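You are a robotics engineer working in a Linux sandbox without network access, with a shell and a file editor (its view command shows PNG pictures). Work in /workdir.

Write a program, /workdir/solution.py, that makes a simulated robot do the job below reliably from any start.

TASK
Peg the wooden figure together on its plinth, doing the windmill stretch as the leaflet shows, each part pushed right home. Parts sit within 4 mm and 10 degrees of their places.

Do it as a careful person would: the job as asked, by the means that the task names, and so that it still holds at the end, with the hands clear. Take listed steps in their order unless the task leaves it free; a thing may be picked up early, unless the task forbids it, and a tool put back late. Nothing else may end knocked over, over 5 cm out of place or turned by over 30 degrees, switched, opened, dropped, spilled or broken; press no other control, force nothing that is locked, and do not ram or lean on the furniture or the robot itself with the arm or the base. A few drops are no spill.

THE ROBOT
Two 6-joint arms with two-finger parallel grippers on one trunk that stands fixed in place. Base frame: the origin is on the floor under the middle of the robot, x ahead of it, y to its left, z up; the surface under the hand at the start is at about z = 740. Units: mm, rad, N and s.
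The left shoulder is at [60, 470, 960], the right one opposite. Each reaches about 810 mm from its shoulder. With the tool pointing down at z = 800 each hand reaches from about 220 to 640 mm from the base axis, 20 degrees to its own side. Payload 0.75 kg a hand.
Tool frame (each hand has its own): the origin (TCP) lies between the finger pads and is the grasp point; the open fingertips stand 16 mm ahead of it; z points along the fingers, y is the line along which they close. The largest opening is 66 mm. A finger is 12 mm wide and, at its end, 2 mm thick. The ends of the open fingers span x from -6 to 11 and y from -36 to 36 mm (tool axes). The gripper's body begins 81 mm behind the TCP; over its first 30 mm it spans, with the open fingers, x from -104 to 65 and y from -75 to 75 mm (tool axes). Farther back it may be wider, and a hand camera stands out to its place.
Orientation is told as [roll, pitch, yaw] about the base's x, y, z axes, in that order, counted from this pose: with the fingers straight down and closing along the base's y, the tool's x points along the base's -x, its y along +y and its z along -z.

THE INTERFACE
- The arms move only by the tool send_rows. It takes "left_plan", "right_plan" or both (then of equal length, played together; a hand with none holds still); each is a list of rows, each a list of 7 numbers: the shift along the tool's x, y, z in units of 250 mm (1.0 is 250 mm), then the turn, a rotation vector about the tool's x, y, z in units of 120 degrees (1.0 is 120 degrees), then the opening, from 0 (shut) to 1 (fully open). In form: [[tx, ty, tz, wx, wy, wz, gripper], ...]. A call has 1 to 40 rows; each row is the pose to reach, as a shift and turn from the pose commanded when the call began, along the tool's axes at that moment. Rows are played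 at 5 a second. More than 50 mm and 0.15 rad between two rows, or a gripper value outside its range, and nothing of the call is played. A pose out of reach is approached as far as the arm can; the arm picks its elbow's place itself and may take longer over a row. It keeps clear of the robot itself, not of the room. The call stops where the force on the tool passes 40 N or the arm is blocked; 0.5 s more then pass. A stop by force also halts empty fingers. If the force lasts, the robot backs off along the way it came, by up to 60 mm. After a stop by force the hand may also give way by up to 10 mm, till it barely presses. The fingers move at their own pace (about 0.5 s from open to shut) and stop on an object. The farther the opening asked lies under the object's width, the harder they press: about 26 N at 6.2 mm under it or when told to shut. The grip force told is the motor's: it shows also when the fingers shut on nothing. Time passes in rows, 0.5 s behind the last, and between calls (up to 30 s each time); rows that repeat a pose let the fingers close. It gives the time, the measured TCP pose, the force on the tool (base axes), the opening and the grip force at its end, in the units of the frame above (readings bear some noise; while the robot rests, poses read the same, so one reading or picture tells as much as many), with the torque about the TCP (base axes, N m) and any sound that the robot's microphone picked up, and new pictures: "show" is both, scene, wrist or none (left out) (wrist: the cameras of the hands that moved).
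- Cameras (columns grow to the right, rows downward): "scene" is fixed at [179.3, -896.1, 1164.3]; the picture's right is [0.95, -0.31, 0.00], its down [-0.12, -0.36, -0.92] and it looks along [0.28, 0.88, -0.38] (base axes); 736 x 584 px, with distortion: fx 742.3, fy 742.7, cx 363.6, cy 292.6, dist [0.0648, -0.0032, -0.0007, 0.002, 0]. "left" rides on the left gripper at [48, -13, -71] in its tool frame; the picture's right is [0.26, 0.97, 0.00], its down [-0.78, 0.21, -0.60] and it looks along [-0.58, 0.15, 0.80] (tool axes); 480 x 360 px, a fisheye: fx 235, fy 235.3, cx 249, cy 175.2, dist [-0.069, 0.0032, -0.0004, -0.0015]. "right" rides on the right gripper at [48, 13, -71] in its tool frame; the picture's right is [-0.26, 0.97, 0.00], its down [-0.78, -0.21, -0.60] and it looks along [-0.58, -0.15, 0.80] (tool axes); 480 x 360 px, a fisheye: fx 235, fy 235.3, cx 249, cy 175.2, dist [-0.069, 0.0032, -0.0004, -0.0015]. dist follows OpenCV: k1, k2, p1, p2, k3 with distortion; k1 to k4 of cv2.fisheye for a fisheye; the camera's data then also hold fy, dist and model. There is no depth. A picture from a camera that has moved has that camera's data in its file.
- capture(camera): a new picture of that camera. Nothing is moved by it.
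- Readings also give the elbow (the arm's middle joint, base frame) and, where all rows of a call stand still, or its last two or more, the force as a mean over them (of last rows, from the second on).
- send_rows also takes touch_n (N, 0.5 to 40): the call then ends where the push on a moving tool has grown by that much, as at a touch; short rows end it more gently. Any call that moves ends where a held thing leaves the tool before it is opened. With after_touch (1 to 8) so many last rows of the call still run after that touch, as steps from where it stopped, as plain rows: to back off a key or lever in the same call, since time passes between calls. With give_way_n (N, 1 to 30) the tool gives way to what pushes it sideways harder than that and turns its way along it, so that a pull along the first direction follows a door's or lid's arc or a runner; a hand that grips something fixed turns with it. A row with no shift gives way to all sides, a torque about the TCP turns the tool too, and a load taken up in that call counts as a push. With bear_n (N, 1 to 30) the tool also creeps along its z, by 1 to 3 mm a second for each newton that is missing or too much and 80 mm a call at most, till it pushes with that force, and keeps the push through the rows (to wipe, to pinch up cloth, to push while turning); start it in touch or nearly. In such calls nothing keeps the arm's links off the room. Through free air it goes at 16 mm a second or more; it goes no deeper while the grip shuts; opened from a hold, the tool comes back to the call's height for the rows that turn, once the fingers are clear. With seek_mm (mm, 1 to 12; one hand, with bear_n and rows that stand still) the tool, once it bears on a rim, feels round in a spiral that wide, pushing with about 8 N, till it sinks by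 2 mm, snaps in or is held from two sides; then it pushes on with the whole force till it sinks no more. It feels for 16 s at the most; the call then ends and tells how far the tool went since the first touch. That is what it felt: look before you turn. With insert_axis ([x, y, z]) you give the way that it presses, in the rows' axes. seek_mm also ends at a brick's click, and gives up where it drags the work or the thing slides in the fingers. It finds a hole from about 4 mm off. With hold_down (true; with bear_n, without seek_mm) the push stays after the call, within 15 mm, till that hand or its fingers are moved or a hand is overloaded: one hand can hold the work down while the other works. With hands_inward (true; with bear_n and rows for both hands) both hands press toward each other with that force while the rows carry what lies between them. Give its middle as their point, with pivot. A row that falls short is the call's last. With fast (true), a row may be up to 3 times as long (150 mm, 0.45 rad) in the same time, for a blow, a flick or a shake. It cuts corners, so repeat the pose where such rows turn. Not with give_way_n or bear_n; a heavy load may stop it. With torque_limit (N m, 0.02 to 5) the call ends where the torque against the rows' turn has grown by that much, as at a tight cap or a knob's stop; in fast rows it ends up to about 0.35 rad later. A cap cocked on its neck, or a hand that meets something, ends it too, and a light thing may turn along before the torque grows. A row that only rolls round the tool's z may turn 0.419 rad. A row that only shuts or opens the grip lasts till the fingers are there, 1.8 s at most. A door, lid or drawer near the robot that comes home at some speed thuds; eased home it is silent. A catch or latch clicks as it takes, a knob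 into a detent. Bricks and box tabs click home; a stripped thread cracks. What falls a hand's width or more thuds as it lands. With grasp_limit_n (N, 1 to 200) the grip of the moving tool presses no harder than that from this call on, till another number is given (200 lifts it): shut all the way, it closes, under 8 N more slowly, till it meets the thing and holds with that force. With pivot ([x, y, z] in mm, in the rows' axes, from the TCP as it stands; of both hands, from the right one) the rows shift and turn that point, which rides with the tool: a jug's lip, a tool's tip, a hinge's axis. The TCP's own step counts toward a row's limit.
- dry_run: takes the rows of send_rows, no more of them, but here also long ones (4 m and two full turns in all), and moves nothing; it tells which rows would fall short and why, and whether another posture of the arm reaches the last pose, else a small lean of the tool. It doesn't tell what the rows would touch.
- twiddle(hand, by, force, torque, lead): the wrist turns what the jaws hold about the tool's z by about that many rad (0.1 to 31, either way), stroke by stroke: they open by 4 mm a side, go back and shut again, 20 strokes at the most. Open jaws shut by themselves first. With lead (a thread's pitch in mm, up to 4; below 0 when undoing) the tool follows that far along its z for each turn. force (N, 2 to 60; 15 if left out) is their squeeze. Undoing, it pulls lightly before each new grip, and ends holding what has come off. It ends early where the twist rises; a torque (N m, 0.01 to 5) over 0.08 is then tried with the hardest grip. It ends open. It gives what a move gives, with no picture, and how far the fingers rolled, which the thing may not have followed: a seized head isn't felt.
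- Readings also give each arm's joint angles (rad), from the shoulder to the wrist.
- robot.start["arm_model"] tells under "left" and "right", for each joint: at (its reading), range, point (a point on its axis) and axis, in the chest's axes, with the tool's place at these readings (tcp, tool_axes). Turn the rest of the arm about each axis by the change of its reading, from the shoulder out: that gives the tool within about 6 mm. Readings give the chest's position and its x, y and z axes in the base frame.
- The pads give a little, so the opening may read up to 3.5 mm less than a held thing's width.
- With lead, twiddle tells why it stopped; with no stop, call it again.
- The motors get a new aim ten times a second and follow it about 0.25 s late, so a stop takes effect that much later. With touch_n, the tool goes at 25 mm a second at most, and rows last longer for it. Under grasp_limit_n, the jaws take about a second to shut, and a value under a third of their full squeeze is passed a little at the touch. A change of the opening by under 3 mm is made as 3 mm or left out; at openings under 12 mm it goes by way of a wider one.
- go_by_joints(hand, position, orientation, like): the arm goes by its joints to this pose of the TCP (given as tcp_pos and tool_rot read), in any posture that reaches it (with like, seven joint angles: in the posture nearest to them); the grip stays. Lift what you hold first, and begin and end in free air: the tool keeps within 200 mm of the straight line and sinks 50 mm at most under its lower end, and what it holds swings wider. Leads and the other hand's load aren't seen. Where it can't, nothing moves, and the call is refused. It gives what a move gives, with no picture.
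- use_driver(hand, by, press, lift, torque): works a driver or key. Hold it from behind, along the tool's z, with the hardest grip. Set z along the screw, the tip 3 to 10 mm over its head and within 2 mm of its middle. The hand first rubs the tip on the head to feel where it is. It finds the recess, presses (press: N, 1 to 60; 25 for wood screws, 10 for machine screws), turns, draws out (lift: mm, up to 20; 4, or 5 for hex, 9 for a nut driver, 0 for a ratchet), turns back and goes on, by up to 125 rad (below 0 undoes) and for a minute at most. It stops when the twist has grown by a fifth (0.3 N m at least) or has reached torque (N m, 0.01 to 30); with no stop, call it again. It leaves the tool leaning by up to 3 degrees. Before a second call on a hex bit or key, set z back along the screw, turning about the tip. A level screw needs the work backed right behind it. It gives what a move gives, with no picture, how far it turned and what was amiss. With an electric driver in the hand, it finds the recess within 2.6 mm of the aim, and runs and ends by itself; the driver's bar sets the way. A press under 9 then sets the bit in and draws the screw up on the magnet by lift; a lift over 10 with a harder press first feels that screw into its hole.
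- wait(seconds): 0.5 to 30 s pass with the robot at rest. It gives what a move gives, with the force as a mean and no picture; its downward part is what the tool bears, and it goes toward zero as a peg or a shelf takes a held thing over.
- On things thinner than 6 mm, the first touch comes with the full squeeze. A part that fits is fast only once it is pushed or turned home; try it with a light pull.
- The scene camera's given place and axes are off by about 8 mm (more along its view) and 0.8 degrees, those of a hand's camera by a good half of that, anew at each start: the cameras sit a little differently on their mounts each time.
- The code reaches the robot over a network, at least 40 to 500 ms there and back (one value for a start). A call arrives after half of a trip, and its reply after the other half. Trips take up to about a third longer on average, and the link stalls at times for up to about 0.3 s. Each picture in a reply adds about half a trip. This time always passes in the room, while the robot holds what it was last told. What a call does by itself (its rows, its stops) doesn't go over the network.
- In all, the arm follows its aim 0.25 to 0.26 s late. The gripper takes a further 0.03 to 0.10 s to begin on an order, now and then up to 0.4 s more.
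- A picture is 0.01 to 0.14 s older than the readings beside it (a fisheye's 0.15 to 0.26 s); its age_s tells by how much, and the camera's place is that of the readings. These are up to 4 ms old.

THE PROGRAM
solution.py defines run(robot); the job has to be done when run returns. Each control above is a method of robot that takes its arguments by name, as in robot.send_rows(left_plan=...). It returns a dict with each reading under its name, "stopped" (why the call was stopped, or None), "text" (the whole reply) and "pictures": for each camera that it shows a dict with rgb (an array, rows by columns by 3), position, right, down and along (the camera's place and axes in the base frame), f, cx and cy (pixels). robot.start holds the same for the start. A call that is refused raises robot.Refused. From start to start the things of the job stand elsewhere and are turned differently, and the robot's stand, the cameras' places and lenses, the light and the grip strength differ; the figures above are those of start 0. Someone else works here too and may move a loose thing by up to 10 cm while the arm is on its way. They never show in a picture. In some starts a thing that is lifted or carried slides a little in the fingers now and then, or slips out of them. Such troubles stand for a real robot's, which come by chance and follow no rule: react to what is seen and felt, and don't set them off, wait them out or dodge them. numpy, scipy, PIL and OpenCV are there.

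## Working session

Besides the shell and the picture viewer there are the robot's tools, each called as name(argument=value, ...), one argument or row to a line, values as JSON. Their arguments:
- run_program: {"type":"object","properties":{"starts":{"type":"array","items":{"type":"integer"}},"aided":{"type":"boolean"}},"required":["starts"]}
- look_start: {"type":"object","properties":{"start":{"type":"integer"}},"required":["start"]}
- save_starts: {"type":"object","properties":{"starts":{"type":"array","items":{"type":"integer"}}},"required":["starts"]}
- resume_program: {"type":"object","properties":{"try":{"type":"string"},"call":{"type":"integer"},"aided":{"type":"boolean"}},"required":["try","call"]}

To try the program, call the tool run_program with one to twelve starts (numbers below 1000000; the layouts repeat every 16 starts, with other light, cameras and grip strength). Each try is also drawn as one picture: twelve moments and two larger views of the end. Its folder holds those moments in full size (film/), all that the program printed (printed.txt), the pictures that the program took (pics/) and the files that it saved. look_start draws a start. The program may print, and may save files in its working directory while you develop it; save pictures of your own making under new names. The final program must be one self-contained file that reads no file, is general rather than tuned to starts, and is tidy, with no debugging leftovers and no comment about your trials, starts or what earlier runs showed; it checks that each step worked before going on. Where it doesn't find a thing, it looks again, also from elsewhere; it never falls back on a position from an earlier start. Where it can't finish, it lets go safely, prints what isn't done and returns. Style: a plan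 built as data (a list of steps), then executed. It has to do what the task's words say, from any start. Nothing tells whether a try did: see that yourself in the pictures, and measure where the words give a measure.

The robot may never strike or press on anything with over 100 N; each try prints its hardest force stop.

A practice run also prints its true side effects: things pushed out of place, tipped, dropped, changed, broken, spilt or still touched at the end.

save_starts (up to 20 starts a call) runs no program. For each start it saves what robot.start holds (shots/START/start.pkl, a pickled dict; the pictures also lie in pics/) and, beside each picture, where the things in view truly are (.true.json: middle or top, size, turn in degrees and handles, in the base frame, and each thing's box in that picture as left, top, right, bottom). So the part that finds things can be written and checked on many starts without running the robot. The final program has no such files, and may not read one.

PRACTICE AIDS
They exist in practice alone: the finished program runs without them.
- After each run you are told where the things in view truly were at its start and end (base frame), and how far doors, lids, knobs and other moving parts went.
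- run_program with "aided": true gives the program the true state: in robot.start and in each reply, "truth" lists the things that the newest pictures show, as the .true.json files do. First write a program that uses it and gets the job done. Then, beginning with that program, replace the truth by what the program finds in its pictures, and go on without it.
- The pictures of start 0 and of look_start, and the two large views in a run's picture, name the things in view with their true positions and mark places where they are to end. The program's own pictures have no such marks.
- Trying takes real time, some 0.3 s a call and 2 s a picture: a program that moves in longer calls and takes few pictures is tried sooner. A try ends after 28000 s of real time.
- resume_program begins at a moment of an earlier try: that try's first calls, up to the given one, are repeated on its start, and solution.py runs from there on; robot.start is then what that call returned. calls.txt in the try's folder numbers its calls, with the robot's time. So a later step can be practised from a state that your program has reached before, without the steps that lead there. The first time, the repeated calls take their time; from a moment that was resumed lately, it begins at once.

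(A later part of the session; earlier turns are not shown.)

```bash
cd /workdir && cat dev/handle.py
```

```text
from find import *

# ---------------------------------------------------------------- taking and setting down


def watch(world, part, *cameras):
    """Looks at the part, and seeks it close by if it is not where it was believed to be; tells whether it was seen."""
    views = world.look(*cameras)
    share, count = world.seen(part)
    if share > 0.4 or count <= 10:
        return True
    pose, found = refit(world, views, part, [part.pose])
    if found < max(0.33, share + 0.1):
        return share > 0.25
    world.belief.retract()
    part.put(part.carrier, pose, doubt(2, 0.04))
    world.absorb(views)
    return True


def expect(world, part, *cameras):
    if not watch(world, part, *cameras):
        if part.carrier is world.board:
            world.things.remove(part)
        raise Trouble(f'the {part.kind} is not where it should be')


def steer(world, arm, part, goal, within, tries):
    """Goes to the tool frame that goal() gives, looking and correcting till it is this near."""
    for attempt in range(tries):
        middle, (shift, angle) = part.middle, stride(arm.pose, goal())
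        if shift + 30 * angle < within:
            break
        if attempt:
            world.inch(arm, goal(), 0.035)
        else:
            world.glide(arm, goal(), 8)
        expect(world, part, arm.hand)
        if np.linalg.norm(part.middle - middle) > 6:
            raise Trouble(f'the {part.kind} gave way to the hand')


def stand_off(world, arm, tool):
    """The nearest posture with ample room, or else the roomiest, with the tool drawn straight back from this frame."""
    postures = arm.joints_for(shifted(tool, -np.arange(0, 50, 10)[:, None] * tool[:3, 2]))
    postures = postures[joint_margin(postures) >= min(0, joint_margin(postures[0]))]
    return postures[np.argmax(np.minimum(room_of(world, arm, postures), ROOMY))]


def approach(world, arm, part, place, opening):
    """Brings the tool, opened this wide, to this frame on the part."""
    def tool(back):
        return part.pose @ place @ frame([0, 0, -back])

    park(world, world.other(arm))
    arm.opening_asked = opening
    planned = tool(BACK)
    travel(world, arm, stand_off(world, arm, planned))
    part.loosen(doubt([1.5, 1.5, 0.3], [0.01, 0.01, 0.04]))
    expect(world, part, arm.hand)
    shift, angle = stride(planned, tool(BACK))
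    if shift + 50 * angle > 15:
        raise Trouble(f'the {part.kind} lies otherwise than it seemed')
    for back, within, tries in ((BACK, 7, 2), (22, 3.5, 3), (0, 1.8, 4)):
        steer(world, arm, part, lambda: tool(back), within, tries)


def shove(world, plan):
    """Shoves a part along; where it ends up has to be found anew."""
    arm = plan.arm
    approach(world, arm, plan.part, plan.tool, 0)
    world.things.remove(plan.part)
    world.inch(arm, shifted(arm.pose, plan.shift))
    world.glide(arm, shifted(arm.pose @ frame([0, 0, -BACK]), -plan.shift / 4))
    park(world, arm)


def grasp(world, leg):
    arm, hold, part = leg.arm, leg.hold, leg.part
    approach(world, arm, part, leg.spin @ hold.tool, hold.opening)
    world.set_fingers(arm, 0)
    world.set_fingers(arm, 0)
    if not (-1.6 if hold.width > 60 else -5) < arm.opening - hold.width < 4:
        raise Trouble(f'the fingers missed the {part.kind}')
    arm.held, arm.taken_from = part, part.carrier
    part.put(arm, part.pose, doubt(2, 0.04))
    expect(world, part, arm.hand)


def hoist(world, arm, goal):
    """Raises the tool to the goal, without the shoulder if that is overloaded."""
    world.inch(arm, goal, np.inf if overload(arm.q, kind_held(arm)) else 0)


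def lift(world, arm, way=UP):
    """Draws the held part straight off what it stands on."""
    start = arm.pose
    for far in (3, 7, 12):
        world.inch(arm, shifted(start, far * way))
    arm.taken_from = None
    hoist(world, arm, shifted(start, RISE * way))


def take(world, leg):
    """Grasps the part and lifts it till it hangs free, also if it swings in the fingers."""
    arm, part = leg.arm, leg.part
    grasp(world, leg)
    lift(world, arm)
    for _ in range(7):
        part.loosen(doubt(1.5, 0.04))
        watch(world, part, arm.hand)
        if carry(part.pose, SKINS[part.kind])[:, 2].min() > world.board.pose[2, 3] + 10:
            break
        hoist(world, arm, shifted(arm.pose, 20 * UP))


def holding(part, pose):
    """The tool frame that puts the held part in this pose."""
    return pose @ inverse(part.place)


def mouth_from(part, pose):
    """Where the part's mouth is, counted from where it would be in this pose."""
    return carry(part.pose - pose, mouth_of(part.kind))


def bring_over(world, arm, goal, way):
    """Carries the held part over the pose that goal() gives, spun about its hole as suits the arm; gives the spin."""
    part, spins = arm.held, SPINS[arm.held.kind]
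    tools = holding(part, goal() @ spins)
    _, best = stance(world, standing(world), arm, part.kind, tools, arm.opening + 12, way, daring=1)
    if best is None:
        raise Trouble(f'the {part.kind} lies badly in the hand')
    travel(world, arm, arm.joints_for(holding(part, shifted(goal(), way * (RISE + 6)) @ spins[best])))
    part.loosen(doubt(2, 0.05))
    watch(world, part, arm.hand, 'scene')
    return spins[best]


def hover(world, arm, pose, within):
    """Inches the held part to the pose till the readings put it there, without bearing down on what stops it."""
    for _ in range(4):
        miss = mouth_from(arm.held, pose)
        if np.linalg.norm(miss * (1, 1, 0.4)) < within and stride(arm.held.pose, pose)[1] < 0.04:
            break
        lead = world.inch(arm, holding(arm.held, pose))
        if mouth_from(arm.held, pose)[2] > 4:
            arm.slack = lead


def line_up(world, arm, goal, height, within):
    """Brings the held part to this height over the pose that goal() gives; tells whether it was seen there.

    The shoulder is set first, well above, to the angle that it should have where the part touches down.
    """
    part = arm.held

    def tool(above):
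        return holding(part, shifted(goal(), (height + above) * UP))

    for attempt in range(6):
        if world.lacks(part):
            return False
        askew = stride(arm.pose_at(arm.joints_near(tool(-3), arm.q[1])), tool(-3))[1] > 0.012 * (1 + attempt ** 2 / 4)
        if askew:
            world.move(arm, [arm.joints_near(tool(8), world.line(arm, tool(-3))[-1, 1])], 6)
        else:
            hover(world, arm, shifted(goal(), (height + 1.5) * UP), 2 * within)
        before = mouth_from(part, goal())
        part.loosen(doubt(0.4, 0.008))
        seen = watch(world, part, arm.hand, 'scene')
        if not askew and np.linalg.norm(mouth_from(part, goal()) - before) < 2 * within:
            break
    if seen:
        hover(world, arm, shifted(goal(), height * UP), within)
    return seen


def lower(world, arm, pose, heights):
    """Inches the held part down to these heights over the pose, till something stops it; gives the height reached."""
    for height in heights:
        lead = world.inch(arm, holding(arm.held, shifted(pose, height * UP)))
        reached = mouth_from(arm.held, pose)[2]
        if reached > height + 2.3:
            arm.slack = lead
            break
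    return reached


def let_go(world, arm, carrier, pose, deviations):
    """Opens the hand and draws it off; the part is left about at this pose."""
    part, wide = arm.held, arm.opening > 60
    world.set_fingers(arm, arm.opening + 16)
    part.put(carrier, pose, deviations)
    arm.held = arm.taken_from = None
    if wide:
        # The fingers barely clear the trunk: they slide down and along it, to where it is narrower, before they rise.
        start = arm.pose
        for shift in ((-5, 0, -8), (-16, 0, -6), (-18, 0, 10)):
            world.inch(arm, shifted(start, pose[:3, :3] @ shift))
        hoist(world, arm, shifted(arm.pose, (BACK - 10) * UP))
    else:
        world.glide(arm, arm.pose @ frame([0, 0, -BACK]))
    return part


def let_down(world, arm):
    """Lowers what the hand holds, however it hangs, till it touches something, and leaves it there."""
    depth = carry(arm.held.pose, SKINS[arm.held.kind])[:, 2].min() - world.board.pose[2, 3] + 20
    world.send(arm, arm.rows(arm.q, world.line(arm, shifted(arm.pose, -min(depth, 380) * UP))), touch_n=8)
    let_go(world, arm, world.board, arm.held.pose, doubt(5, 0.1))


def set_down(world, arm, pose):
    place = inverse(world.board.pose) @ pose
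    place = place @ bring_over(world, arm, lambda: world.board.pose @ place, UP)
    line_up(world, arm, lambda: world.board.pose @ place, 6, 1.5)
    if world.lacks(arm.held):
        return let_down(world, arm)
    lower(world, arm, world.board.pose @ place, (2, -1, -3))
    place[:2, 3] = (inverse(world.board.pose) @ arm.held.pose)[:2, 3]
    part = let_go(world, arm, world.board, world.board.pose @ place, STANDING if place[2, 2] > 0.99 else doubt(2, 0.04))
    expect(world, part, arm.hand)


def spare_rest(world, arm, daring):
    """A free spot for the held part: as it should stand, or as nearly so as the hand can, to tip over by itself."""
    part, things, best = arm.held, standing(world), (np.inf, None)
    pointing = holding(part, RESTS[part.kind])[:3, 2]
    for angle in (0, np.pi / 2) if part.kind in ROUND else np.arange(0, slant(-pointing) + 0.15, 0.15):
        rest = frame(R=turn(angle * unit(np.cross(UP, pointing)))) @ RESTS[part.kind]
        height = 12 * max(0, daring - 1) - carry(rest, part.shape.points)[:, 2].min()
        rests, extras = free_rests(world, things, part.kind, shifted(rest, height * UP))
        if angle or daring > 1:
            extras += 60 * angle + falling_risk(world, things, carry(rests, part.shape.centre), part.shape.radius)
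        tools = holding(part, rests[:, None] @ SPINS[part.kind])
        costs = reach_costs(arm, part.kind, tools, UP)[1].min(1, initial=np.inf) + extras
        for i in np.argsort(costs)[:150]:
            if costs[i] >= best[0]:
                break
            cost = stance(world, things, arm, part.kind, tools[i], arm.opening + 16, UP, min(daring, 1))[0] + extras[i]
            best = min(best, (cost, rests[i]), key=lambda found: found[0])
    return best[1]


def put_away(world, arm):
    """Sets the held part down on a free spot; if need be with little room, or from just above the board."""
    for daring in (0, 0.7, 1.5, 2.5):
        rest = spare_rest(world, arm, daring)
        if rest is not None:
            return set_down(world, arm, rest)
    raise Trouble(f'there is no place for the {arm.held.kind}')


def clear_hand(world, arm):
    """Empties the hand and takes it aside."""
    part = arm.held
    if part is not None:
        world.set_fingers(arm, 0)
        if arm.opening < EMPTY:
            world.things.remove(part)
            arm.held = arm.taken_from = None
        elif arm.taken_from is not None:
            let_go(world, arm, arm.taken_from, part.pose, doubt(2, 0.04))
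        else:
            if room_from(standing(world), carry(part.pose, SKINS[part.kind]), 0) < 8:
                on_neck = part.kind == 'head' and part.middle[2] > world.board.pose[2, 3] + 150
                lift(world, arm, part.pose[:3, 2] if on_neck else UP)
            put_away(world, arm)
    if arm.opening_asked == 0:
        world.set_fingers(arm, arm.opening + 24)
    if room_of(world, arm, arm.q[None])[0] < 15:
        back_off(world, arm)
    park(world, arm)


def back_off(world, arm):
    """Draws the empty hand out of a tight place, straight back if that is clear."""
    ways = unit([-arm.pose[:3, 2], UP - arm.pose[:3, 2], UP])
    postures = arm.joints_for(shifted(arm.pose, ways[:, None] * np.linspace(8, BACK, 4)[:, None]))
    rooms = [room_of(world, arm, q).mean() if joint_margin(q).min() > -0.1 else -np.inf for q in postures]
    best = np.argmax(np.array(rooms) + (4, 2, 0))
    if np.isfinite(rooms[best]):
        world.move(arm, postures[best], 8)
        world.look(arm.hand, 'scene')


# ---------------------------------------------------------------- pegging


def nearest_spin(kind, pose, seat):
    """The seat, turned about its peg as such a part in this pose is, as far as it may be turned."""
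    seats = seat @ SPINS[kind]
    return seats[np.argmax((seats[:, :3, :3] * pose[:3, :3]).sum((1, 2)))]


def off_seat(kind, pose, seat):
    """How far the holes of such a part stand proud of their pegs' feet, how far aside, and how far it leans."""
    place = inverse(nearest_spin(kind, pose, seat)) @ pose
    shifts = carry(place, HOLES[kind]) - HOLES[kind]
    return shifts[:, 2].max(), np.linalg.norm(shifts[:, :2], axis=1).max(), np.linalg.norm(place[:2, 2])


def is_home(kind, pose, seat):
    proud, aside, lean = off_seat(kind, pose, seat)
    return abs(proud) < 3 and aside < 3.5 and lean < 0.11


def next_aim(misses):
    """Where a peg most likely stands, counted from where it is seen, after the hole has missed it at these points."""
    spots = np.mgrid[-3:3.1:0.25, -3:3.1:0.25].reshape(2, -1).T

    def catches(points):
        return 0.85 * np.exp(-(cdist(np.reshape(points, (-1, 2)), spots) / 1.1) ** 4)

    odds = np.exp(-np.square(spots).sum(1) / 2.5) * np.prod(1 - catches(misses), 0)
    return np.r_[spots[np.argmax(catches(spots) @ odds)], 0]


def push_home(world, arm, seat, aim=0):
    """Lowers the held part along its peg, presses it down and eases off; tells whether it is home."""
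    part = arm.held
    lower(world, arm, shifted(seat(), aim), (3, 0, -1.5))
    eased = arm.q + arm.slack
    world.follow(arm, eased + np.array([0, 2, 4, 4, 4, 0, 0])[:, None] * arm.strain(-UP))
    part.loosen(doubt(1.5, 0.04))
    world.plinth.loosen(doubt([0.3, 0.3, 0], [0, 0, 0.002]))
    expect(world, part, arm.hand, 'scene')
    proud, aside, _ = off_seat(part.kind, part.pose, seat())
    return proud < 4 and aside < 5


def draw_up(world, arm, seat):
    """Draws the held part up till it is clear of its peg."""
    part = arm.held
    start, proud = part.pose, min(PEG_LENGTH, mouth_from(part, seat())[2])
    for far in np.arange(PEG_LENGTH + 4 - proud, 0, -5)[::-1]:
        world.inch(arm, holding(part, shifted(start, far * UP)))
    arm.taken_from = None


def fit_upright(world, arm, seat):
    """Feels for the upright peg with light touches, and pushes the held part home on it."""
    part, misses = arm.held, []
    for _ in range(12):
        aim = next_aim(misses)
        if not line_up(world, arm, lambda: shifted(seat(), aim), PEG_LENGTH + 2.5, 0.5):
            raise Trouble(f'the {part.kind} is not to be seen in the hand')
        entered = lower(world, arm, shifted(seat(), aim), [PEG_LENGTH - 5]) < PEG_LENGTH - 2.3
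        misses.append(mouth_from(part, seat())[:2])
        if entered and push_home(world, arm, seat, aim):
            return
        draw_up(world, arm, seat)
    raise Trouble(f'the {part.kind} does not go on')


def watch_neck(world, arm):
    """Looks at the held head and at the figure, which sways at the least push; gives the frame of its neck."""
    arm.held.loosen(doubt(0.25, 0.005))
    arm.held.loosen_about(PAD, (0.01, 0.04, 0.01))
    for part in world.figure():
        if part.kind != 'shoe':
            part.loosen(doubt([2, 1, 0.3], 0.006 if part.kind in ('trunk', 'wristband arm') else 0.02))
    expect(world, arm.held, arm.hand, 'scene')
    return next(part.pose @ NECK for part in world.figure() if part.kind == 'trunk')


def face_neck(world, arm, seat):
    """Brings the hole of the held head exactly before the neck."""
    head = arm.held
    world.glide(arm, holding(head, seat() @ frame([0, 0, NECK_LENGTH + 8])), 6)
    for _ in range(7):
        neck = watch_neck(world, arm)
        proud, aside, _ = off_seat('head', head.pose, neck)
        if aside < 0.7 and proud < NECK_LENGTH + 5.5:
            break
        world.inch(arm, holding(head, frame(carry(neck, [0, 0, NECK_LENGTH + 3]), seat()[:3, :3])), 0.06, 40)


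def slide_along(world, arm, seat, end):
    """Slides the held head along the neck till it is this far from home; tells whether it got there.

    Where it binds, the figure gives way; the head is then eased round about till the figure springs back.
    """
    head, neck, binds = arm.held, watch_neck(world, arm), 0
    proud = off_seat('head', head.pose, neck)[0]
    way, line = np.sign(end - proud), (inverse(seat()) @ neck)[:2, 3] * (proud > NECK_LENGTH)
    for _ in range(22):
        easing = rot_z(2.4 * binds - 2.4)[:2, :2] @ (inverse(seat()[:3, :3]) @ UP)[:2] * min(binds, 1 + binds / 12)
        depth = way * min(way * off_seat('head', head.pose, seat())[0] + 4, way * proud + 7, way * end + 2)
        world.inch(arm, holding(head, seat() @ frame([*(line + easing), depth])), 0.06, 40)
        neck = watch_neck(world, arm)
        before, proud = proud, off_seat('head', head.pose, neck)[0]
        if way * (end - proud) < 0.6 or (way * (end - proud) < 1.6 and binds > 1):
            return True
        binds = binds + 1 if way * (proud - before) < 1 else 0
    return False


def draw_off_neck(world, arm, seat):
    slide_along(world, arm, seat, NECK_LENGTH + 3)
    arm.taken_from = None


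def fit_head(world, arm, seat):
    for _ in range(3):
        face_neck(world, arm, seat)
        if slide_along(world, arm, seat, 0):
            return
        draw_off_neck(world, arm, seat)
    raise Trouble('the head does not go on')


def leave_home(world, arm, seat):
    """Lets the part go on its seat and looks at it."""
    part = let_go(world, arm, world.plinth, seat(), doubt(2, 0.03))
    expect(world, part, arm.hand, 'scene')
    if is_home(part.kind, part.pose, seat()):
        part.put(world.plinth, seat(), doubt(0.3, 0.004) * (1 + 3 * (part.kind == 'head')))


def peg_on(world, arm, place):
    """Pegs the held part at this place on the plinth."""
    def seat():
        return world.plinth.pose @ place

    place = place @ bring_over(world, arm, seat, seat()[:3, 2])
    if follow_plinth(world):
        place = place @ bring_over(world, arm, seat, seat()[:3, 2])
    (fit_head if arm.held.kind == 'head' else fit_upright)(world, arm, seat)
    leave_home(world, arm, seat)


def reseat(world, leg, place, bare):
    """Takes hold of a built part that leans or stands proud, and brings it home with all that it is pegged to."""
    def seat():
        return world.plinth.pose @ place

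    arm, part = leg.arm, leg.part
    grasp(world, leg)
    place = inverse(world.plinth.pose) @ nearest_spin(part.kind, part.pose, seat())
    if part.kind == 'head':
        home, draw_off = slide_along(world, arm, seat, 0), draw_off_neck
    else:
        world.glide(arm, holding(part, shifted(seat(), max(0, mouth_from(part, seat())[2]) * UP)), 3)
        home, draw_off = push_home(world, arm, seat), draw_up
    if home or not bare:
        leave_home(world, arm, seat)
    else:
        draw_off(world, arm, seat)
        peg_on(world, arm, place)
```

```bash
cd /workdir && cat dev/job.py && cat dev/hook.py dev/resume.txt
```

```text
from handle import *

# ---------------------------------------------------------------- the job


class Step:
    """Peg a part of this kind at this place on the plinth, on the parts of these earlier steps."""

    def __init__(self, name, kind, place, *below):
        self.name, self.kind, self.place, self.below = name, kind, place, below


STEPS = [
    Step('left shoe', 'shoe', frame([55, 33, 18])),
    Step('right shoe', 'shoe', frame([55, -33, 18])),
    Step('left shin', 'shin', frame([55, 33, 42]), 'left shoe'),
    Step('right shin', 'shin', frame([55, -33, 42]), 'right shoe'),
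    Step('left thigh', 'thigh', frame([55, 33, 108]), 'left shin'),
    Step('right thigh', 'thigh', frame([55, -33, 108]), 'right shin'),
    Step('hip block', 'hip block', frame([55, 0, 178]), 'left thigh', 'right thigh'),
    Step('pegged arm', 'pegged arm', frame([-45, 0, 18])),
    Step('trunk', 'trunk', frame([-45, 0, 152]), 'hip block', 'pegged arm'),
    Step('wristband arm', 'wristband arm', frame([-45, 0, 258]), 'trunk'),
    Step('head', 'head', frame([-45, 0, 152]) @ NECK, 'trunk'),
]
# The parts by which a leaning figure is best pulled upright.
HANDLES = ['pegged arm', 'hip block', 'thigh', 'shin', 'shoe', 'trunk', 'wristband arm', 'head']
MOST_MOVES, MOST_TROUBLES, MOST_REPEATS = 70, 30, 5


class Job:
    """Works through the steps, one carry at a time, from what the world looks like after each."""

    def __init__(self, world):
        self.world, self.built, self.foreseen, self.troubles, self.finished = world, {}, set(), [], False

    def seat(self, step):
        return self.world.plinth.pose @ step.place

    def resting_on(self, step):
        return [each for each in self.built if step.name in each.below]

    def astray(self):
        """The built steps whose parts are not home."""
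        return [step for step, part in self.built.items()
                if part not in self.world.figure() or not is_home(part.kind, part.pose, self.seat(step))]

    def undone(self):
        return [step for step in STEPS if step not in self.built or step in self.astray()]

    def last_step(self, part):
        return [step for step in STEPS if step.kind == part.kind][-1]

    def things_at(self, step, part):
        """What will stand about when this step comes, the part aside."""
        world, earlier = self.world, [each for each in STEPS[:STEPS.index(step)] if each not in self.built]
        kinds = {each.kind for each in earlier} - {step.kind}
        used = [thing for thing in world.loose() if thing.kind in kinds]
        return standing(world, part, *used) + [Thing(world.belief, each.kind, self.seat(each)) for each in earlier]

    def put_by(self, part, avoid=()):
        """The cost and legs of setting the part down now where it can be fetched at its turn."""
        world, step = self.world, self.last_step(part)
        return plan_carry(world, part, self.seat(step), standing(world, part), self.things_at(step, part), avoid)

    def early_leg(self, step):
        """A carry that fetches a later part out of a corner that the growing figure would shut off, if there is one."""
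        world = self.world
        for part in world.loose():
            last = self.last_step(part)
            if last is not step and part not in self.foreseen:
                self.foreseen.add(part)
                cost_then, legs_then = plan_carry(world, part, self.seat(last), self.things_at(last, part))
                if cost_then > 14:
                    cost_now, legs = self.put_by(part)
                    if cost_now - 7 * (len(legs) - len(legs_then)) < cost_then - 4:
                        return legs[0]
        return None

    def first_leg(self, parts, seat, daring=0):
        """The first carry on the best way of one of these parts to the seat, if there is one."""
        plans = [plan_carry(self.world, part, seat, standing(self.world, part), daring=daring) for part in parts]
        return next(iter(min(plans, key=lambda plan: plan[0])[1]), None)

    def next_move(self, step):
        """The next move toward this step: of its own part, or of one that is in the way."""
        world, seat = self.world, self.seat(step)
        parts = world.loose(step.kind)
        if not parts:
            raise Trouble(f'no {step.kind} is to be seen')
        move = self.first_leg(parts, seat)
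        for part in parts:
            things = standing(world, part)
            move = (move or plan_righting(world, part, things) or self.clearing_leg(part, seat)
                    or self.first_leg([part], seat, 0.6) or plan_righting(world, part, things, 0.4)
                    or plan_shove(world, part, things))
        if move is None:
            raise Trouble(f'there is no way to carry the {step.kind}')
        return move

    def clearing_leg(self, part, seat):
        """A carry of another part that lets this one be fetched, if there is one."""
        world = self.world
        for other in sorted(world.loose(), key=lambda thing: np.linalg.norm(thing.middle - part.middle))[1:6]:
            _, legs = plan_carry(world, part, seat, standing(world, part, other))
            if legs or plan_righting(world, part, standing(world, part, other), 0.4):
                avoid = [other.middle, part.middle] + [leg.rest[:3, 3] for leg in legs[:-1]]
                for leg in self.put_by(other, avoid)[1]:
                    return leg
        return None

    def carried_by(self, support, step):
        """Where the part of the step would be if it had swayed with the part that bears it."""
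        pose, place = self.built[support].pose, support.place
        height = step.place[2, 3] - place[2, 3]
        return shifted(self.seat(step), (pose - self.seat(support))[:3] @ (0, 0, height, 1))

    def judge(self, views, step, guesses):
        """The pose of the step's part: its seat, unless another fits the views clearly better; None if it is gone."""
        world, part = self.world, self.built[step]
        known, seat = standing(world, part), nearest_spin(part.kind, part.pose, self.seat(step))
        poses, edges = zip(trace_alone(views, part.kind, seat, doubt(0.7, 0.007), known),
                           refit(world, views, part, guesses))
        at_home, elsewhere = Clues(world, views, known).fit(part.kind, np.array(poses)) + edges
        if at_home > max(0.1, elsewhere - 0.3):
            return seat
        near = np.abs(off_seat(part.kind, poses[1], seat)) < (20, 40, 0.35)
        return poses[1] if elsewhere > 0.4 and near.all() else None

    def inspect(self):
        """Looks closely at what is built, and takes back the steps whose parts have come off."""
        world, views, steps, gone = self.world, [], sorted(self.built, key=STEPS.index), []
        for part in self.built.values():
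            part.loosen(doubt(3, 0.03))
        for _ in range(2):
            views += look_at(world, np.mean([part.middle for part in self.built.values()], 0), 300, views)
        for arm in world.arms.values():
            park(world, arm)
        views += world.look('scene')
        tracked = {step: part.pose for step, part in self.built.items()}
        for step in steps:
            self.put_home(step)
        for step in steps:
            swayed = [self.carried_by(each, step) for each in steps if each.name in step.below]
            pose = self.judge(views, step, [tracked[step], *swayed])
            if pose is None:
                gone.append(step)
            else:
                self.built[step].put(world.plinth, pose, doubt(0.7, 0.01))
        for step in reversed(steps):
            above = self.resting_on(step)
            if any(step in gone or each not in self.astray() for each in above):
                self.put_home(step)
            elif step in gone:
                world.things.remove(self.built.pop(step))
        return views

    def put_home(self, step):
        part = self.built[step]
        part.put(self.world.plinth, nearest_spin(part.kind, part.pose, self.seat(step)), doubt(0.5, 0.007))

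    def check(self):
        """Sees whether all parts still stand where they stood, and finds those that do not."""
        world = self.world
        slipped = [step for step, part in self.built.items() if part not in world.things]
        for step in slipped:
            # It may have fallen onto its peg.
            self.built[step] = world.add(step.kind, world.plinth, self.seat(step), doubt(1, 0.01))
        self.built = {step: part for step, part in self.built.items() if part in world.figure()}
        for part in world.loose():
            part.loosen(doubt([0.3, 0.3, 0], [0, 0, 0.01]))
        views = world.look('scene')
        follow_plinth(world)
        for part in [part for part in world.loose() if world.lacks(part)]:
            world.things.remove(part)
        if slipped or self.astray() or any(map(world.lacks, world.figure())) or len(self.built) == len(STEPS):
            views = self.inspect()
        if missing(world):
            take_stock(world, views)

    def mend(self):
        """Brings home the lowest part that stands proud, or else the leaning figure by its best handle."""
        def rank(step):
            proud = off_seat(step.kind, self.built[step].pose, self.seat(step))[0] > 5
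            return (0, STEPS.index(step)) if proud else (1, HANDLES.index(step.kind))

        world = self.world
        for step in sorted(self.astray(), key=rank):
            part = self.built[step]
            leg = plan_hold(world, part, standing(world, part), HOLDS[step.kind], lambda hold: hold.cost)
            if leg is not None:
                world.failed_grips.append((leg.arm, leg.hold))
                return reseat(world, leg, step.place, not self.resting_on(step))
        raise Trouble('the figure leans and cannot be reached')

    def advance(self, step):
        world = self.world
        leg = self.early_leg(step) or self.next_move(step)
        if isinstance(leg, Shove):
            return shove(world, leg)
        world.failed_grips.append((leg.arm, leg.hold))
        take(world, leg)
        if leg.final:
            self.built[step] = leg.part
            peg_on(world, leg.arm, step.place)
        elif leg.rest is None:
            put_away(world, leg.arm)
        else:
            set_down(world, leg.arm, leg.rest)
        world.failed_grips.pop()

    def clear_hands(self):
        world = self.world
        for arm in world.arms.values():
            if not any(self.attempt(lambda: clear_hand(world, arm)) for _ in range(3)) and arm.held is not None:
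                self.attempt(lambda: let_down(world, arm))
                self.attempt(lambda: clear_hand(world, arm))

    def attempt(self, action):
        """Does something, and tells whether it went without trouble."""
        try:
            action()
            return True
        except (Trouble, self.world.robot.Refused, ValueError) as trouble:
            print(f'trouble: {trouble}')
            self.troubles.append((len(self.built), str(trouble)))
            return False

    def hopeless(self):
        repeats = max(map(self.troubles.count, self.troubles), default=0)
        return len(self.troubles) > MOST_TROUBLES or repeats > MOST_REPEATS

    def move_on(self):
        self.check()
        self.finished = not self.undone()
        if self.astray():
            self.mend()
        elif self.undone():
            self.advance(self.undone()[0])

    def work(self):
        world = self.world
        while not self.hopeless() and not self.attempt(lambda: survey(world)):
            pass
        for _ in range(MOST_MOVES):
            if self.finished or self.hopeless():
                break
            if not self.attempt(self.move_on):
                self.clear_hands()
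        if world.board is not None:
            self.clear_hands()


def run(robot):
    job = Job(World(robot))
    job.work()
    print('the figure is built' if job.finished else 'not done: ' + ', '.join(step.name for step in job.undone()))
import numpy as np
def tr(): return [t for t in tap.truth if 'trunk' in t['name']][0]
job.check(); part=world.loose('trunk')[0]
def poll(arm,n): return ' '.join(str(int((world.set_fingers(arm,0),tr()['tilt'])[1])) for _ in range(n))
for hand,tilt,x,z in [('left',45,33,50),('left',45,32,57),('left',45,32,64),('left',45,32,70),('left',45,33,76),('left',25,32,64),('left',55,32,64),('left',55,32,70),('left',25,32,70)]:
    arm=world.arms[hand]; hold=Hold((x,0,z),64.7,tilt,0,0,False,np.array([-1.6,0,16]))
    if np.isinf(stance(world,standing(world,part),arm,'trunk',(part.pose@hold.tool)[None],66,UP)[0]): tap.say('RESULT no',hand,tilt); continue
    try:
        p0=part.pose
        for lim in (200,19,16,13,10,8):
            if lim==200: B.approach(world,arm,part,hold.tool,66)
            else: B.steer(world,arm,part,lambda:part.pose@hold.tool,1.8,3)
            world.set_fingers(arm,0,grasp_limit_n=lim); world.set_fingers(arm,0); r=world.set_fingers(arm,0); start=arm.pose; z0=tr()['centre'][2]
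            g=gap(inverse(arm.pose)@part.pose,inverse(hold.tool))[:3]
            for far in (5,12): world.inch(arm,shifted(start,far*UP))
            res=poll(arm,4); t=tr()['tilt']
            tap.say('RESULT',hand,tilt,x,z,'lim',lim,'F',r[hand+'_grip_force'],'w',arm.opening,g,'rise',tr()['centre'][2]-z0,res)
            world.inch(arm,shifted(start,2*UP)); world.set_fingers(arm,66,grasp_limit_n=200); world.set_fingers(arm,66)
            part.loosen(doubt(2,0.04)); expect(world,part,hand)
            if t>32: break
        arm.held=part; world.set_fingers(arm,66); let_go(world,arm,world.board,part.pose,doubt(2,0.04)); expect(world,part,hand)
    except Trouble as e:
        tap.say('RESULT',hand,tilt,'trouble',e,tr()['centre'],tr()['tilt']); job.clear_hands(); job.check(); part=world.loose('trunk')[0]
        if abs(tr()['tilt']-29)>3: break
/workdir/runs/056_start223/ck_626.pkl
```

```bash
cd /workdir && cat dev/kit.py && cat dev/harness.py && grep RESULT runs/062*/notes.txt | cut -c1-170
```

```text
from cam import *

# ---------------------------------------------------------------- the kit and the hands, as shapes

# A part's frame lies in the mouth of its hole (between the two of the hip block), with z up the hole.
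PEG_LENGTH, NECK_LENGTH = 11, 19
NECK = frame([-26.8, 0, 56.3], rot_y(np.radians(-80)))
BOARD_THICKNESS = 9
BOARD_MIDDLE, BOARD_HALF = np.array([25, 0]), np.array([170, 300])
STUBS = [(15, 260), (15, -250), (5, -150), (-75, 150), (-75, -250), (-85, 245), (-90, -150),
         (140, 265), (150, -255), (50, 175), (140, -112), (140, -178)]
ALONG_X = frame(R=np.array([[0, 0, 1], [1, 0, 0], [0, 1, 0.0]]))


def peg(z, at=(0, 0)):
    return lathe([(z, 3.9), (z + 10.1, 3.9), (z + 10.9, 3.1)], WOOD, frame([*at, 0]), 16)


def limb(levels, radii, colours):
    return lathe(list(zip(levels, radii)), colours)


def board_lofts():
    slab = Loft([-BOARD_THICKNESS, -0.8, 0], [oblong(*BOARD_HALF, BOARD_MIDDLE)] * 3, [BROWN, GREEN])
    post = lathe([(0, 8.7), (60.5, 8.7)], WOOD, frame([150, 175, 0]), 16)
    stubs = [(*at, 0) for at in STUBS] + [(150, 175, 60.5)]
    return [slab, post] + [lathe([(0, 3.3), (6.4, 3.3)], WOOD, frame(at), 12) for at in stubs]


def plinth_lofts():
    squares = [block(3.9, 3.9, 18, 29, WOOD, (55, y)) for y in (33, -33)]
    return [block(95, 75, 0, 15.3, BROWN), block(85, 65, 15.3, 18.1, BLACK), peg(18, (-45, 0))] + squares


def shoe_lofts():
    sole, ankle = oval(31.1, 15, 2.7, (-14, 0)), oval(12.2, 11.5, 2.7, (0.5, 0))
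    return [Loft([0, 4.2, 12.6, 24], [sole, sole, sole, ankle], [WHITE, BLUE, BLUE]), peg(24)]


def hip_lofts():
    halves = [(21.9, 53.9), (22.1, 54.9), (22.6, 55.5), (22.9, 54.6), (21.4, 50.7), (20.1, 44.3)]
    return [Loft([0, 4, 12, 22, 30, 34.3], [oval(a, b, 3.2, count=48) for a, b in halves], BLACK), peg(34)]


def trunk_lofts():
    def body(sections, power):
        outlines = [oval(half, (top - low) / 2, power, (0, (top + low) / 2), 48) for _, half, low, top in sections]
        return Loft([section[0] for section in sections], outlines, NAVY, ALONG_X)

    chest = body([(-22.8, 11.8, 44.2, 71.6), (-15.8, 23.3, 20.5, 93.5), (-13.8, 24.9, 18.8, 94), (10, 26.7, 18.6, 97.7),
                  (30.2, 28.7, 24.6, 95.6), (51.1, 32.2, 30.9, 93.5), (73.5, 41, 40.1, 94.5)], 3.2)
    seat = body([(73.5, 40.8, 60.4, 92.5), (85, 41.1, 60.8, 90.7), (99, 41.3, 60.8, 87.9), (110.4, 38.2, 60.8, 84.4),
                 (117.5, 36, 60.8, 80.9), (124.7, 26, 60.8, 69)], 4.6)
    return [chest, seat, limb([0, 20, 87, 106.3], [15.4, 17.4, 18.3, 16], NAVY), peg(106),
            lathe([(-8, 9), (-0.6, 9)], WOOD, NECK, 16), lathe([(-0.6, 3.9), (18.2, 3.9), (19, 3.1)], WOOD, NECK, 16)]


def finger_lofts(side):
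    sections = [(-70, -18.8, 17.3, 9.5, 24.8), (-52, -23.3, 22.8, 6.8, 27.6), (-48, -25.3, 26.5, 6.5, 27.3),
                (-43, -25.1, 26.3, 6.6, 26.1), (-38, -22.6, 24.8, 5.9, 24.7), (-33, -20.6, 20.9, 5.3, 23),
                (-25, -17.2, 16.6, 4.3, 21.2), (-10, -12.2, 13.5, 2.9, 14.8), (3, -7.2, 11, 1.5, 8.7),
                (16, -1.6, 8.8, -0.4, 2.1)]
    outlines = [oblong((x1 - x0) / 2, (y1 - y0) / 2, ((x0 + x1) / 2, side * (y0 + y1) / 2))
                for _, x0, x1, y0, y1 in sections]
    return [Loft([section[0] for section in sections], outlines, BLACK)]


SHAPES = {
    'board': Shape(board_lofts(), 4, 3, 0.12),
    'plinth': Shape(plinth_lofts(), 2, 1.5),
    'shoe': Shape(shoe_lofts()),
    'shin': Shape([limb([0, 12, 28, 44, 56, 66.2], [10.3, 10.4, 13, 15.6, 14.5, 13.4], WOOD), peg(66)]),
    'thigh': Shape([limb([0, 12, 26, 42, 58, 70.2], [13.9, 15.2, 17, 19.1, 20.3, 20.2], BLACK), peg(70)]),
    'hip block': Shape(hip_lofts()),
    'pegged arm': Shape([limb([0, 4, 12, 20, 28, 34, 46, 58, 68, 78, 88, 100, 114, 126, 134.3],
                              [13.1, 14.2, 14, 12.2, 8.7, 8, 9.3, 11, 11.1, 9.7, 10.2, 11.7, 12.8, 12.4, 12.3],
                              WOOD), peg(134)]),
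    'trunk': Shape(trunk_lofts(), 2, 1.5),
    'wristband arm': Shape([limb([0, 10, 24, 38, 50, 62, 76, 86.6, 92.6, 95, 101, 107, 114, 121, 126, 128],
                                 [11.9, 12.4, 12.6, 11.1, 9.6, 11, 10, 8.8, 8, 7.6, 9.5, 11.8, 11.3, 9.7, 6.5, 3.6],
                                 [WOOD] * 7 + [BLACK] + [WOOD] * 7)]),
    'head': Shape([limb([0, 4, 10, 16, 24, 28, 34, 40, 45, 52, 57, 60, 62],
                        [7.7, 13.7, 18.1, 20.5, 21.3, 20.8, 19.5, 16.7, 12.1, 10.2, 9.9, 7.8, 4.1],
                        [WOOD] * 4 + [HAIR] * 8)]),
    'finger +': Shape(finger_lofts(1)),
    'finger -': Shape(finger_lofts(-1)),
}
ROUND = {'shin', 'thigh', 'pegged arm', 'wristband arm', 'head'}
MASSES = {'trunk': 0.27}
HOLES = {**dict.fromkeys(SHAPES, np.zeros((1, 3))),
         'hip block': np.array([(0, 33, 0), (0, -33, 0)]), 'trunk': np.array([(0, 0, 0), (100, 0, 60)])}


def mouth_of(kind):
    """Where such a part meets its pegs, in its own frame."""
    return HOLES[kind].mean(0)
"""Development only: runs the built program with logging."""
import pickle, time, os, sys, traceback, numpy as np, cv2
import built as B
from built import *
KIND={'toy shoe':'shoe','figure shin':'shin','figure thigh':'thigh','hip block':'hip block','pegged arm':'pegged arm','figure trunk':'trunk','wristband arm':'wristband arm','figure head':'head','weighted plinth':'plinth'}
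np.set_printoptions(precision=1,suppress=True,linewidth=200)
class Tap:
    def __init__(s,robot):
        s._r=robot; s.start=robot.start; s.Refused=robot.Refused; s.log=[('start',{},robot.start)]; s.last=robot.start; s.f=open('notes.txt','w'); s.goal=None; s.truth=robot.start.get('truth',[]); s.time=0; s.views=[]; s.world=None
    def __getattr__(s,name):
        def call(**k):
            r=getattr(s._r,name)(**k); s.log.append((name,k,{**r,'pictures':{n:{**p,'rgb':None} for n,p in r.get('pictures',{}).items()}})); s.last=r; s.time=r.get('time',s.time)
            if r.get('truth'): s.truth=r['truth']
            if r.get('stopped'): s.say('   STOP',r['stopped'])
            if name=='send_rows':
                x=[l for l in r['text'].split('\n') if l and not l.startswith(('left','right','chest','time','stop'))]
                if x: s.say('   TEXT',x)
            return r
        return call
    def say(s,*a): print('[%d]'%(len(s.log)-1),*a,file=s.f,flush=True)
    def keep(s,v):
        with open('views.pkl','ab') as f: pickle.dump(v,f)
    def save(s):
        for _,_,r in s.log:
            for p in r.get('pictures',{}).values():
                p['rgb']=None
        import resource; s.say('PEAK MB',resource.getrusage(resource.RUSAGE_SELF).ru_maxrss//1024,'CPU',int(time.process_time()))
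        pickle.dump(s.log,open('log.pkl','wb'))
def truth_pose(t):
    k=KIND[t['name']]; R=rot_z(np.radians(t['yaw']+90))
    p=np.array(t['centre'])-R@(SHAPES[k].centre if k!='trunk' else [38,0,0]); p[2]=t['foot_top_z'][0]
    return frame(p,R)
def overlay(view,traces,s=2):
    im=cv2.resize(np.asarray(view.picture['rgb']),None,fx=s,fy=s,interpolation=cv2.INTER_CUBIC)
    edge=cv2.resize(view.clear,None,fx=s,fy=s,interpolation=cv2.INTER_NEAREST); im[cv2.morphologyEx(edge,cv2.MORPH_GRADIENT,np.ones((2,2)))>0]=(0,160,160)
    for t in traces:
        if t.view is not view or not len(t.points): continue
        ok=(np.abs(t.misses())<t.leeway)&(t.worth>.2)
        for u,g in zip(np.rint((view.project(carry(t.thing.pose,t.points))+.5)*s-.5).astype(int),ok):
            cv2.rectangle(im,(int(u[0]),int(u[1])),(int(u[0])+1,int(u[1])+1),(0,255,0) if g else (255,0,255),-1)
    return im
def rel(pose,seat):
    T=inverse(seat)@pose
    return np.r_[T[:3,3],np.degrees([T[0,2],T[1,2],np.arctan2(T[1,0],T[0,0])])]
def true_of(tap,part):
    c=[t for t in tap.truth if KIND.get(t['name'])==part.kind]
    if not c: return ''
    t=min(c,key=lambda t:np.linalg.norm(t['centre']-part.middle)); return 'true %s yaw%d tilt%d foot%d'%(np.array(t['centre']).astype(int),t['yaw']+90,t['tilt'],t['foot_top_z'][0])
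def wrap(owner,name,before=None,after=None):
    old=getattr(owner,name)
    def new(*a,**k):
        if before: before(*a,**k)
        r=old(*a,**k)
        if after: after(r,*a,**k)
        return r
    setattr(owner,name,new)
def instrument(tap):
    os.makedirs('ov',exist_ok=True); S=dict(part=None,goal=None,press=False)
    def state(): 
        p=S['part']
        if p is None: return ''
        s='%s mid%s'%(p.kind,p.middle)
        if S['goal']: s+=' rel%s'%rel(p.pose,S['goal']())
        elif not isinstance(p.carrier,Arm): s+=' tilt%.1f'%np.degrees(np.arccos(min(1,p.pose[2,2])))
        if isinstance(p.carrier,Arm): s+=' grip%s'%(gap(p.place,S['grip'])*[1,1,1,57,57,57])
        return s
    def absorbed(tr,self,views,*a,**k):
        if self is not tap.world.belief or S.get('quiet'): return
        for i,v in enumerate(views):
            if tap.world: tap.keep(dict(call=len(tap.log)-1,camera=[n for n,c in tap.world.cameras.items() if c is v.camera][0],picture={k:(x if k!='rgb' else cv2.imencode('.png',np.asarray(x))[1].tobytes()) for k,x in v.picture.items()},pose=v.pose,clear=np.packbits(v.clear),green=v.green,things=[(t.kind,t.pose) for t in tap.world.things]))
            cv2.imwrite('ov/%03d_%d.jpg'%(len(tap.log)-1,i),overlay(v,tr,2 if v.fisheye else 1)[...,::-1],[cv2.IMWRITE_JPEG_QUALITY,85])
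        m=' '.join('%d/%d'%(t.matches(),len(t.points)) for t in tr if t.thing is S['part'])
        bad=' '.join('%s:%d/%d'%(t.thing.kind[:6],t.matches(),len(t.points)) for t in tr if t.thing is not S['part'] and len(t.points)>30 and t.matches()<.3*len(t.points))
        tap.say('   look',m,state(),true_of(tap,S['part']) if S['part'] else '','BAD '+bad if bad else '')
    wrap(Belief,'absorb',after=absorbed)
    wrap(View,'__init__',after=lambda r,v,p,*a:setattr(v,'picture',p))
    wrap(World,'__init__',after=lambda r,w,*a:setattr(tap,'world',w))
    def taking(w,leg,*a):
        part=leg.part
        S.update(part=part,goal=None,grip=inverse(leg.spin@leg.hold.tool))
        tap.say('== take',part.kind,leg.arm.hand,'tilt',int(round(np.degrees(slant(-leg.hold.tool[:3,2])))),'flip'*int(leg.hold.risk in (2,6)),'at',tuple(int(x) for x in np.rint(carry(leg.hold.tool,[2,0,9]))),'t=%d'%tap.time,'->','seat' if leg.final else 'any' if leg.rest is None else leg.rest[:3,3])
    wrap(B,'shove',lambda w,p:(S.update(part=p.part,goal=None),tap.say('== SHOVE',p.part.kind,p.arm.hand,p.shift)))
    if os.path.exists('/workdir/dev/drops.txt'):
        odds=eval(open('/workdir/dev/drops.txt').read()); rng=np.random.default_rng(); old_travel=B.travel; done=[]
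        def travel(w,arm,goal):
            k=arm.held and arm.held.kind
            if k and k not in done and len(done)<odds['most'] and rng.random()<odds.get(k,odds['any']):
                done.append(k); P=subdivided(np.array([arm.q,*route(w,arm,goal)]),10,.04); w.move(arm,P[:max(1,int(len(P)*rng.uniform(.3,.92)**2))][::-3][::-1],26)
                tap.say('INJECT DROP',k,arm.held.middle); w.set_fingers(arm,66); w.set_fingers(arm,0); w.set_fingers(arm,0); raise Trouble('injected')
            old_travel(w,arm,goal)
        B.travel=travel
    wrap(B,'grasp',taking,lambda r,w,leg,*a:tap.say('   holds',leg.arm.opening,'grip',[x[2][leg.arm.hand+'_grip_force'] for x in tap.log[-3:] if x[0]=='send_rows']))
    wrap(B,'bring_over',lambda w,arm,goal,*a:(S.update(goal=goal),tap.say(' - bring')))
    wrap(B,'lower',lambda w,arm,*a,**k:S.update(free=arm.force),lambda r,w,arm,pose,h:tap.say('   LOWER',h,'-> %.1f'%r,mouth_from(arm.held,pose)[:2],'F',arm.force-S['free'],state()))
    wrap(World,'inch',lambda w,arm,goal,*a:S.update(q=arm.q),lambda r,w,arm,goal,*a:tap.say('   inch',gap(arm.pose,goal)*[1,1,1,57,57,57],'dq',(arm.q-S['q'])*1000,'ov%.1f'%overload(arm.q,arm.held and arm.held.kind)))
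    wrap(B,'push_home',after=lambda r,*a:tap.say('   PUSH',r))
    wrap(B,'put_away',lambda *a:tap.say('PUT AWAY'))
    wrap(Job,'judge',after=lambda r,j,v,s,g:(r is None or not is_home(s.kind,r,j.seat(s))) and tap.say('   judge',s.name,None if r is None else rel(r,j.seat(s))))
    wrap(B,'let_go',lambda *a:tap.say(' - let go'),lambda r,w,*a:tap.say('   plinth',rel(w.plinth.pose,w.board.pose),true_of(tap,w.plinth)))
    wrap(B,'find_part',after=lambda r,w,views,kind,*a:tap.say('   find',kind,'%.2f'%r[0],len(views),'views',carry(r[1],SHAPES[kind].centre),'tilt %.0f'%np.degrees(np.arccos(min(1,r[1][2,2]))),true_of(tap,Thing(None,kind,r[1]))))
    wrap(World,'reconsider',lambda w,v,*a:S.update(was=inverse(w.plinth.pose)@v[0].pose,quiet=True),lambda r,w,v,s,d:(S.update(quiet=False),r and tap.say('   RECONSIDER',len(d),gap(inverse(w.plinth.pose)@v[0].pose,S['was'])*[1,1,1,57,57,57],'%.2f %d'%w.seen(w.plinth),state())))
    wrap(B,'refit',after=lambda r,*a:tap.say('   REFIT %.2f'%r[1]))
    wrap(Job,'inspect',lambda j:tap.say('INSPECT'),lambda r,j:[tap.say('   built',s.name,rel(p.pose,j.seat(s))[:5],true_of(tap,p)) for s,p in j.built.items() if np.abs(rel(p.pose,j.seat(s))[:5]).max()>1.5])
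    wrap(B,'reseat',lambda *a:tap.say('RESEAT'))
    wrap(B,'watch_neck',after=lambda r,w,arm:tap.say('   neck',rel(arm.held.pose,r)[:5],'sway',(inverse(w.plinth.pose)@r-STEPS[-1].place)[:3,3]))
    wrap(Trouble,'__init__',lambda e,m:tap.say('TROUBLE',m))
    B.print=lambda *a:(tap.say(traceback.format_exc()) if sys.exc_info()[0] not in (None,Trouble) else 0, 'trouble' in a[0] or print(*a))
    wrap(Job,'check',lambda *a:S.update(part=None,goal=None))
    wrap(B,'plan_carry',lambda *a,**k:S.update(t=time.process_time()),lambda r,w,part,*a,**k:(r[0]>25 or time.process_time()-S['t']>5) and tap.say('   plan',part.kind,'%.0f'%r[0],len(r[1]),'legs','%.0fs'%(time.process_time()-S['t'])))
    return S
def named():
    N={('shape',k):v for k,v in SHAPES.items()}
    N.update({('step',i):s for i,s in enumerate(STEPS)})
    return N
def checkpoint(tap,job):
    N={id(v):k for k,v in named().items()}; N[id(tap)]=('tap',)
    job.world.traces=[]
    with open('ck_%03d.pkl'%(len(tap.log)-1+tap.first),'wb') as f:
        p=pickle.Pickler(f); p.persistent_id=lambda o:N.get(id(o)); p.dump(job)
def restore(tap,path):
    N=named(); N['tap',]=tap
    u=pickle.Unpickler(open(path,'rb')); u.persistent_load=lambda k:N[k]; job=u.load(); tap.world=job.world
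    return job
def run_logged(robot):
    tap=Tap(robot); instrument(tap); tap.first=0
    wrap(Job,'check',lambda job,*a:checkpoint(tap,job))
    try:
        if os.path.exists('/workdir/dev/raw.py'): exec(open('/workdir/dev/raw.py').read(),dict(vars(B),tap=tap))
        elif robot.start.get('time',1)>0 and os.path.exists('/workdir/dev/resume.txt'):
            path=open('/workdir/dev/resume.txt').read().strip(); n=int(path[-7:-4]); tap.log+=[('skip',{},{})]*n
            job=restore(tap,path); hook='/workdir/dev/hook.py'
            if os.path.exists(hook): exec(open(hook).read(),dict(vars(B),**dict(B=B,os=os,true_of=true_of,rel=rel,job=job,world=job.world,tap=tap)))
            else: B.survey=lambda w:0; job.work(); print([s.name for s in job.undone()])
        elif os.path.exists('/workdir/dev/hook.py'):
            world=World(tap); job=Job(world); survey(world); exec(open('/workdir/dev/hook.py').read(),dict(vars(B),**dict(B=B,os=os,true_of=true_of,rel=rel,job=job,world=world,tap=tap)))
        else: B.run(tap)
    except Exception: tap.say(traceback.format_exc()); print('FAILED')
    finally: tap.save()

def load_views(path):
    out=[]
    with open(path,'rb') as f:
        while f.peek(1):
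            v=pickle.load(f); out+=v if isinstance(v,list) else [v]
    return out
[644] RESULT left 45 33 50 lim 200 F 22.1 w 64.4 [-0.8  0.5  0.1] rise 13.0 28 29 29 29
[661] RESULT left 45 33 50 lim 19 F 17.5 w 64.4 [-1.1  0.2  0.9] rise 11.0 38 38 38 38
[691] RESULT left 45 32 57 lim 200 F 21.2 w 65.4 [-0.2 -0.3 -1.4] rise 15.0 29 29 29 29
[704] RESULT left 45 32 57 lim 19 F 16.4 w 65.4 [-0.1 -0.7 -1.7] rise 12.0 39 39 39 39
[732] RESULT left 45 32 64 lim 200 F 21.4 w 64.8 [0.9 0.5 0.2] rise 13.0 29 29 29 29
[747] RESULT left 45 32 64 lim 19 F 16.8 w 65.4 [ 0.3 -0.7 -1.6] rise 14.0 28 28 28 29
[762] RESULT left 45 32 64 lim 16 F 13.7 w 65.4 [-0.5 -0.4 -0.7] rise 13.0 29 29 29 29
[779] RESULT left 45 32 64 lim 13 F 11.0 w 65.0 [-0.6 -0.1 -0.3] rise 13.0 32 32 32 32
[792] RESULT left 45 32 64 lim 10 F 8.4 w 64.2 [ 0.5  0.  -0.1] rise 8.0 35 35 35 35
[820] RESULT left 45 32 70 lim 200 F 21.9 w 64.2 [ 0.4 -0.3  0.2] rise 13.0 29 29 29 29
[835] RESULT left 45 32 70 lim 19 F 17.0 w 64.4 [ 0.5 -0.1  0.1] rise 11.0 29 29 29 29
[852] RESULT left 45 32 70 lim 16 F 13.0 w 64.2 [-0.   1.8  1. ] rise 13.0 28 28 28 28
[867] RESULT left 45 32 70 lim 13 F 12.8 w 64.4 [0.6 0.4 0.6] rise 12.0 29 29 29 29
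[884] RESULT left 45 32 70 lim 10 F 8.2 w 58.5 [-0.2 -0.3 -0.8] rise 1.0 33 29 29 29
[903] RESULT left 45 32 70 lim 8 F 6.7 w 60.2 [ 0.6 -0.9 -3.1] rise 0.0 29 29 29 29
[931] RESULT left 45 33 76 lim 200 F 22.2 w 56.0 [ 0.3 -0.2 -0.2] rise 1.0 29 29 29 29
[950] RESULT left 45 33 76 lim 19 F 17.3 w 59.9 [ 0.6 -2.9 -4.2] rise 0.0 29 29 29 29
[969] RESULT left 45 33 76 lim 16 F 12.7 w 52.8 [2.2 1.2 2. ] rise 0.0 29 29 29 29
[988] RESULT left 45 33 76 lim 13 F 13.4 w 57.8 [-0.4 -0.1  0.3] rise 0.0 32 32 32 32
[1007] RESULT left 45 33 76 lim 10 F 10.9 w 56.6 [ 0.9 -0.1  0.7] rise 0.0 33 33 33 33
[1035] RESULT left 25 32 64 lim 200 F 22.4 w 64.4 [-0.5  0.5 -0. ] rise 11.0 32 32 32 32
[1048] RESULT left 25 32 64 lim 19 F 17.7 w 64.4 [-0.3 -0.2  0.4] rise 12.0 32 32 32 32
[1063] RESULT left 25 32 64 lim 16 F 13.7 w 64.6 [-0.   0.3 -0.1] rise 13.0 32 32 32 32
[1076] RESULT left 25 32 64 lim 13 F 12.8 w 64.0 [-0.9  0.3  1. ] rise 11.0 39 39 39 39
[1104] RESULT left 55 32 64 lim 200 F 22.5 w 64.8 [ 0.   0.2 -0.6] rise 14.0 31 31 31 31
[1119] RESULT left 55 32 64 lim 19 F 17.5 w 64.4 [-0.   0.6  0.3] rise 12.0 31 31 31 31
[1136] RESULT left 55 32 64 lim 16 F 14.3 w 65.4 [ 1.4 -0.9 -1.8] rise 12.0 31 31 31 31
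[1153] RESULT left 55 32 64 lim 13 F 12.7 w 64.8 [ 0.1 -0.   0.2] rise 13.0 32 32 32 32
[1168] RESULT left 55 32 64 lim 10 F 10.7 w 64.4 [-0.9  0.6  0.8] rise 13.0 41 41 41 41
[1196] RESULT left 55 32 70 lim 200 F 22.1 w 64.4 [ 0.5  0.2 -0.6] rise 12.0 32 32 32 32
[1215] RESULT left 55 32 70 lim 19 F 17.6 w 63.8 [-1.2  1.5  2. ] rise 12.0 32 32 32 32
[1232] RESULT left 55 32 70 lim 16 F 13.7 w 64.8 [ 0.9  0.3 -0.3] rise 14.0 31 31 31 31
[1251] RESULT left 55 32 70 lim 13 F 13.6 w 63.8 [-0.7  0.8  1.6] rise 10.0 32 32 32 32
[1268] RESULT left 55 32 70 lim 10 F 8.8 w 59.5 [ 0.1 -0.5 -0.2] rise 1.0 33 33 33 33
[1296] RESULT left 25 32 70 lim 200 F 21.9 w 64.8 [ 0.7  0.1 -0.8] rise 11.0 33 33 33 33
```

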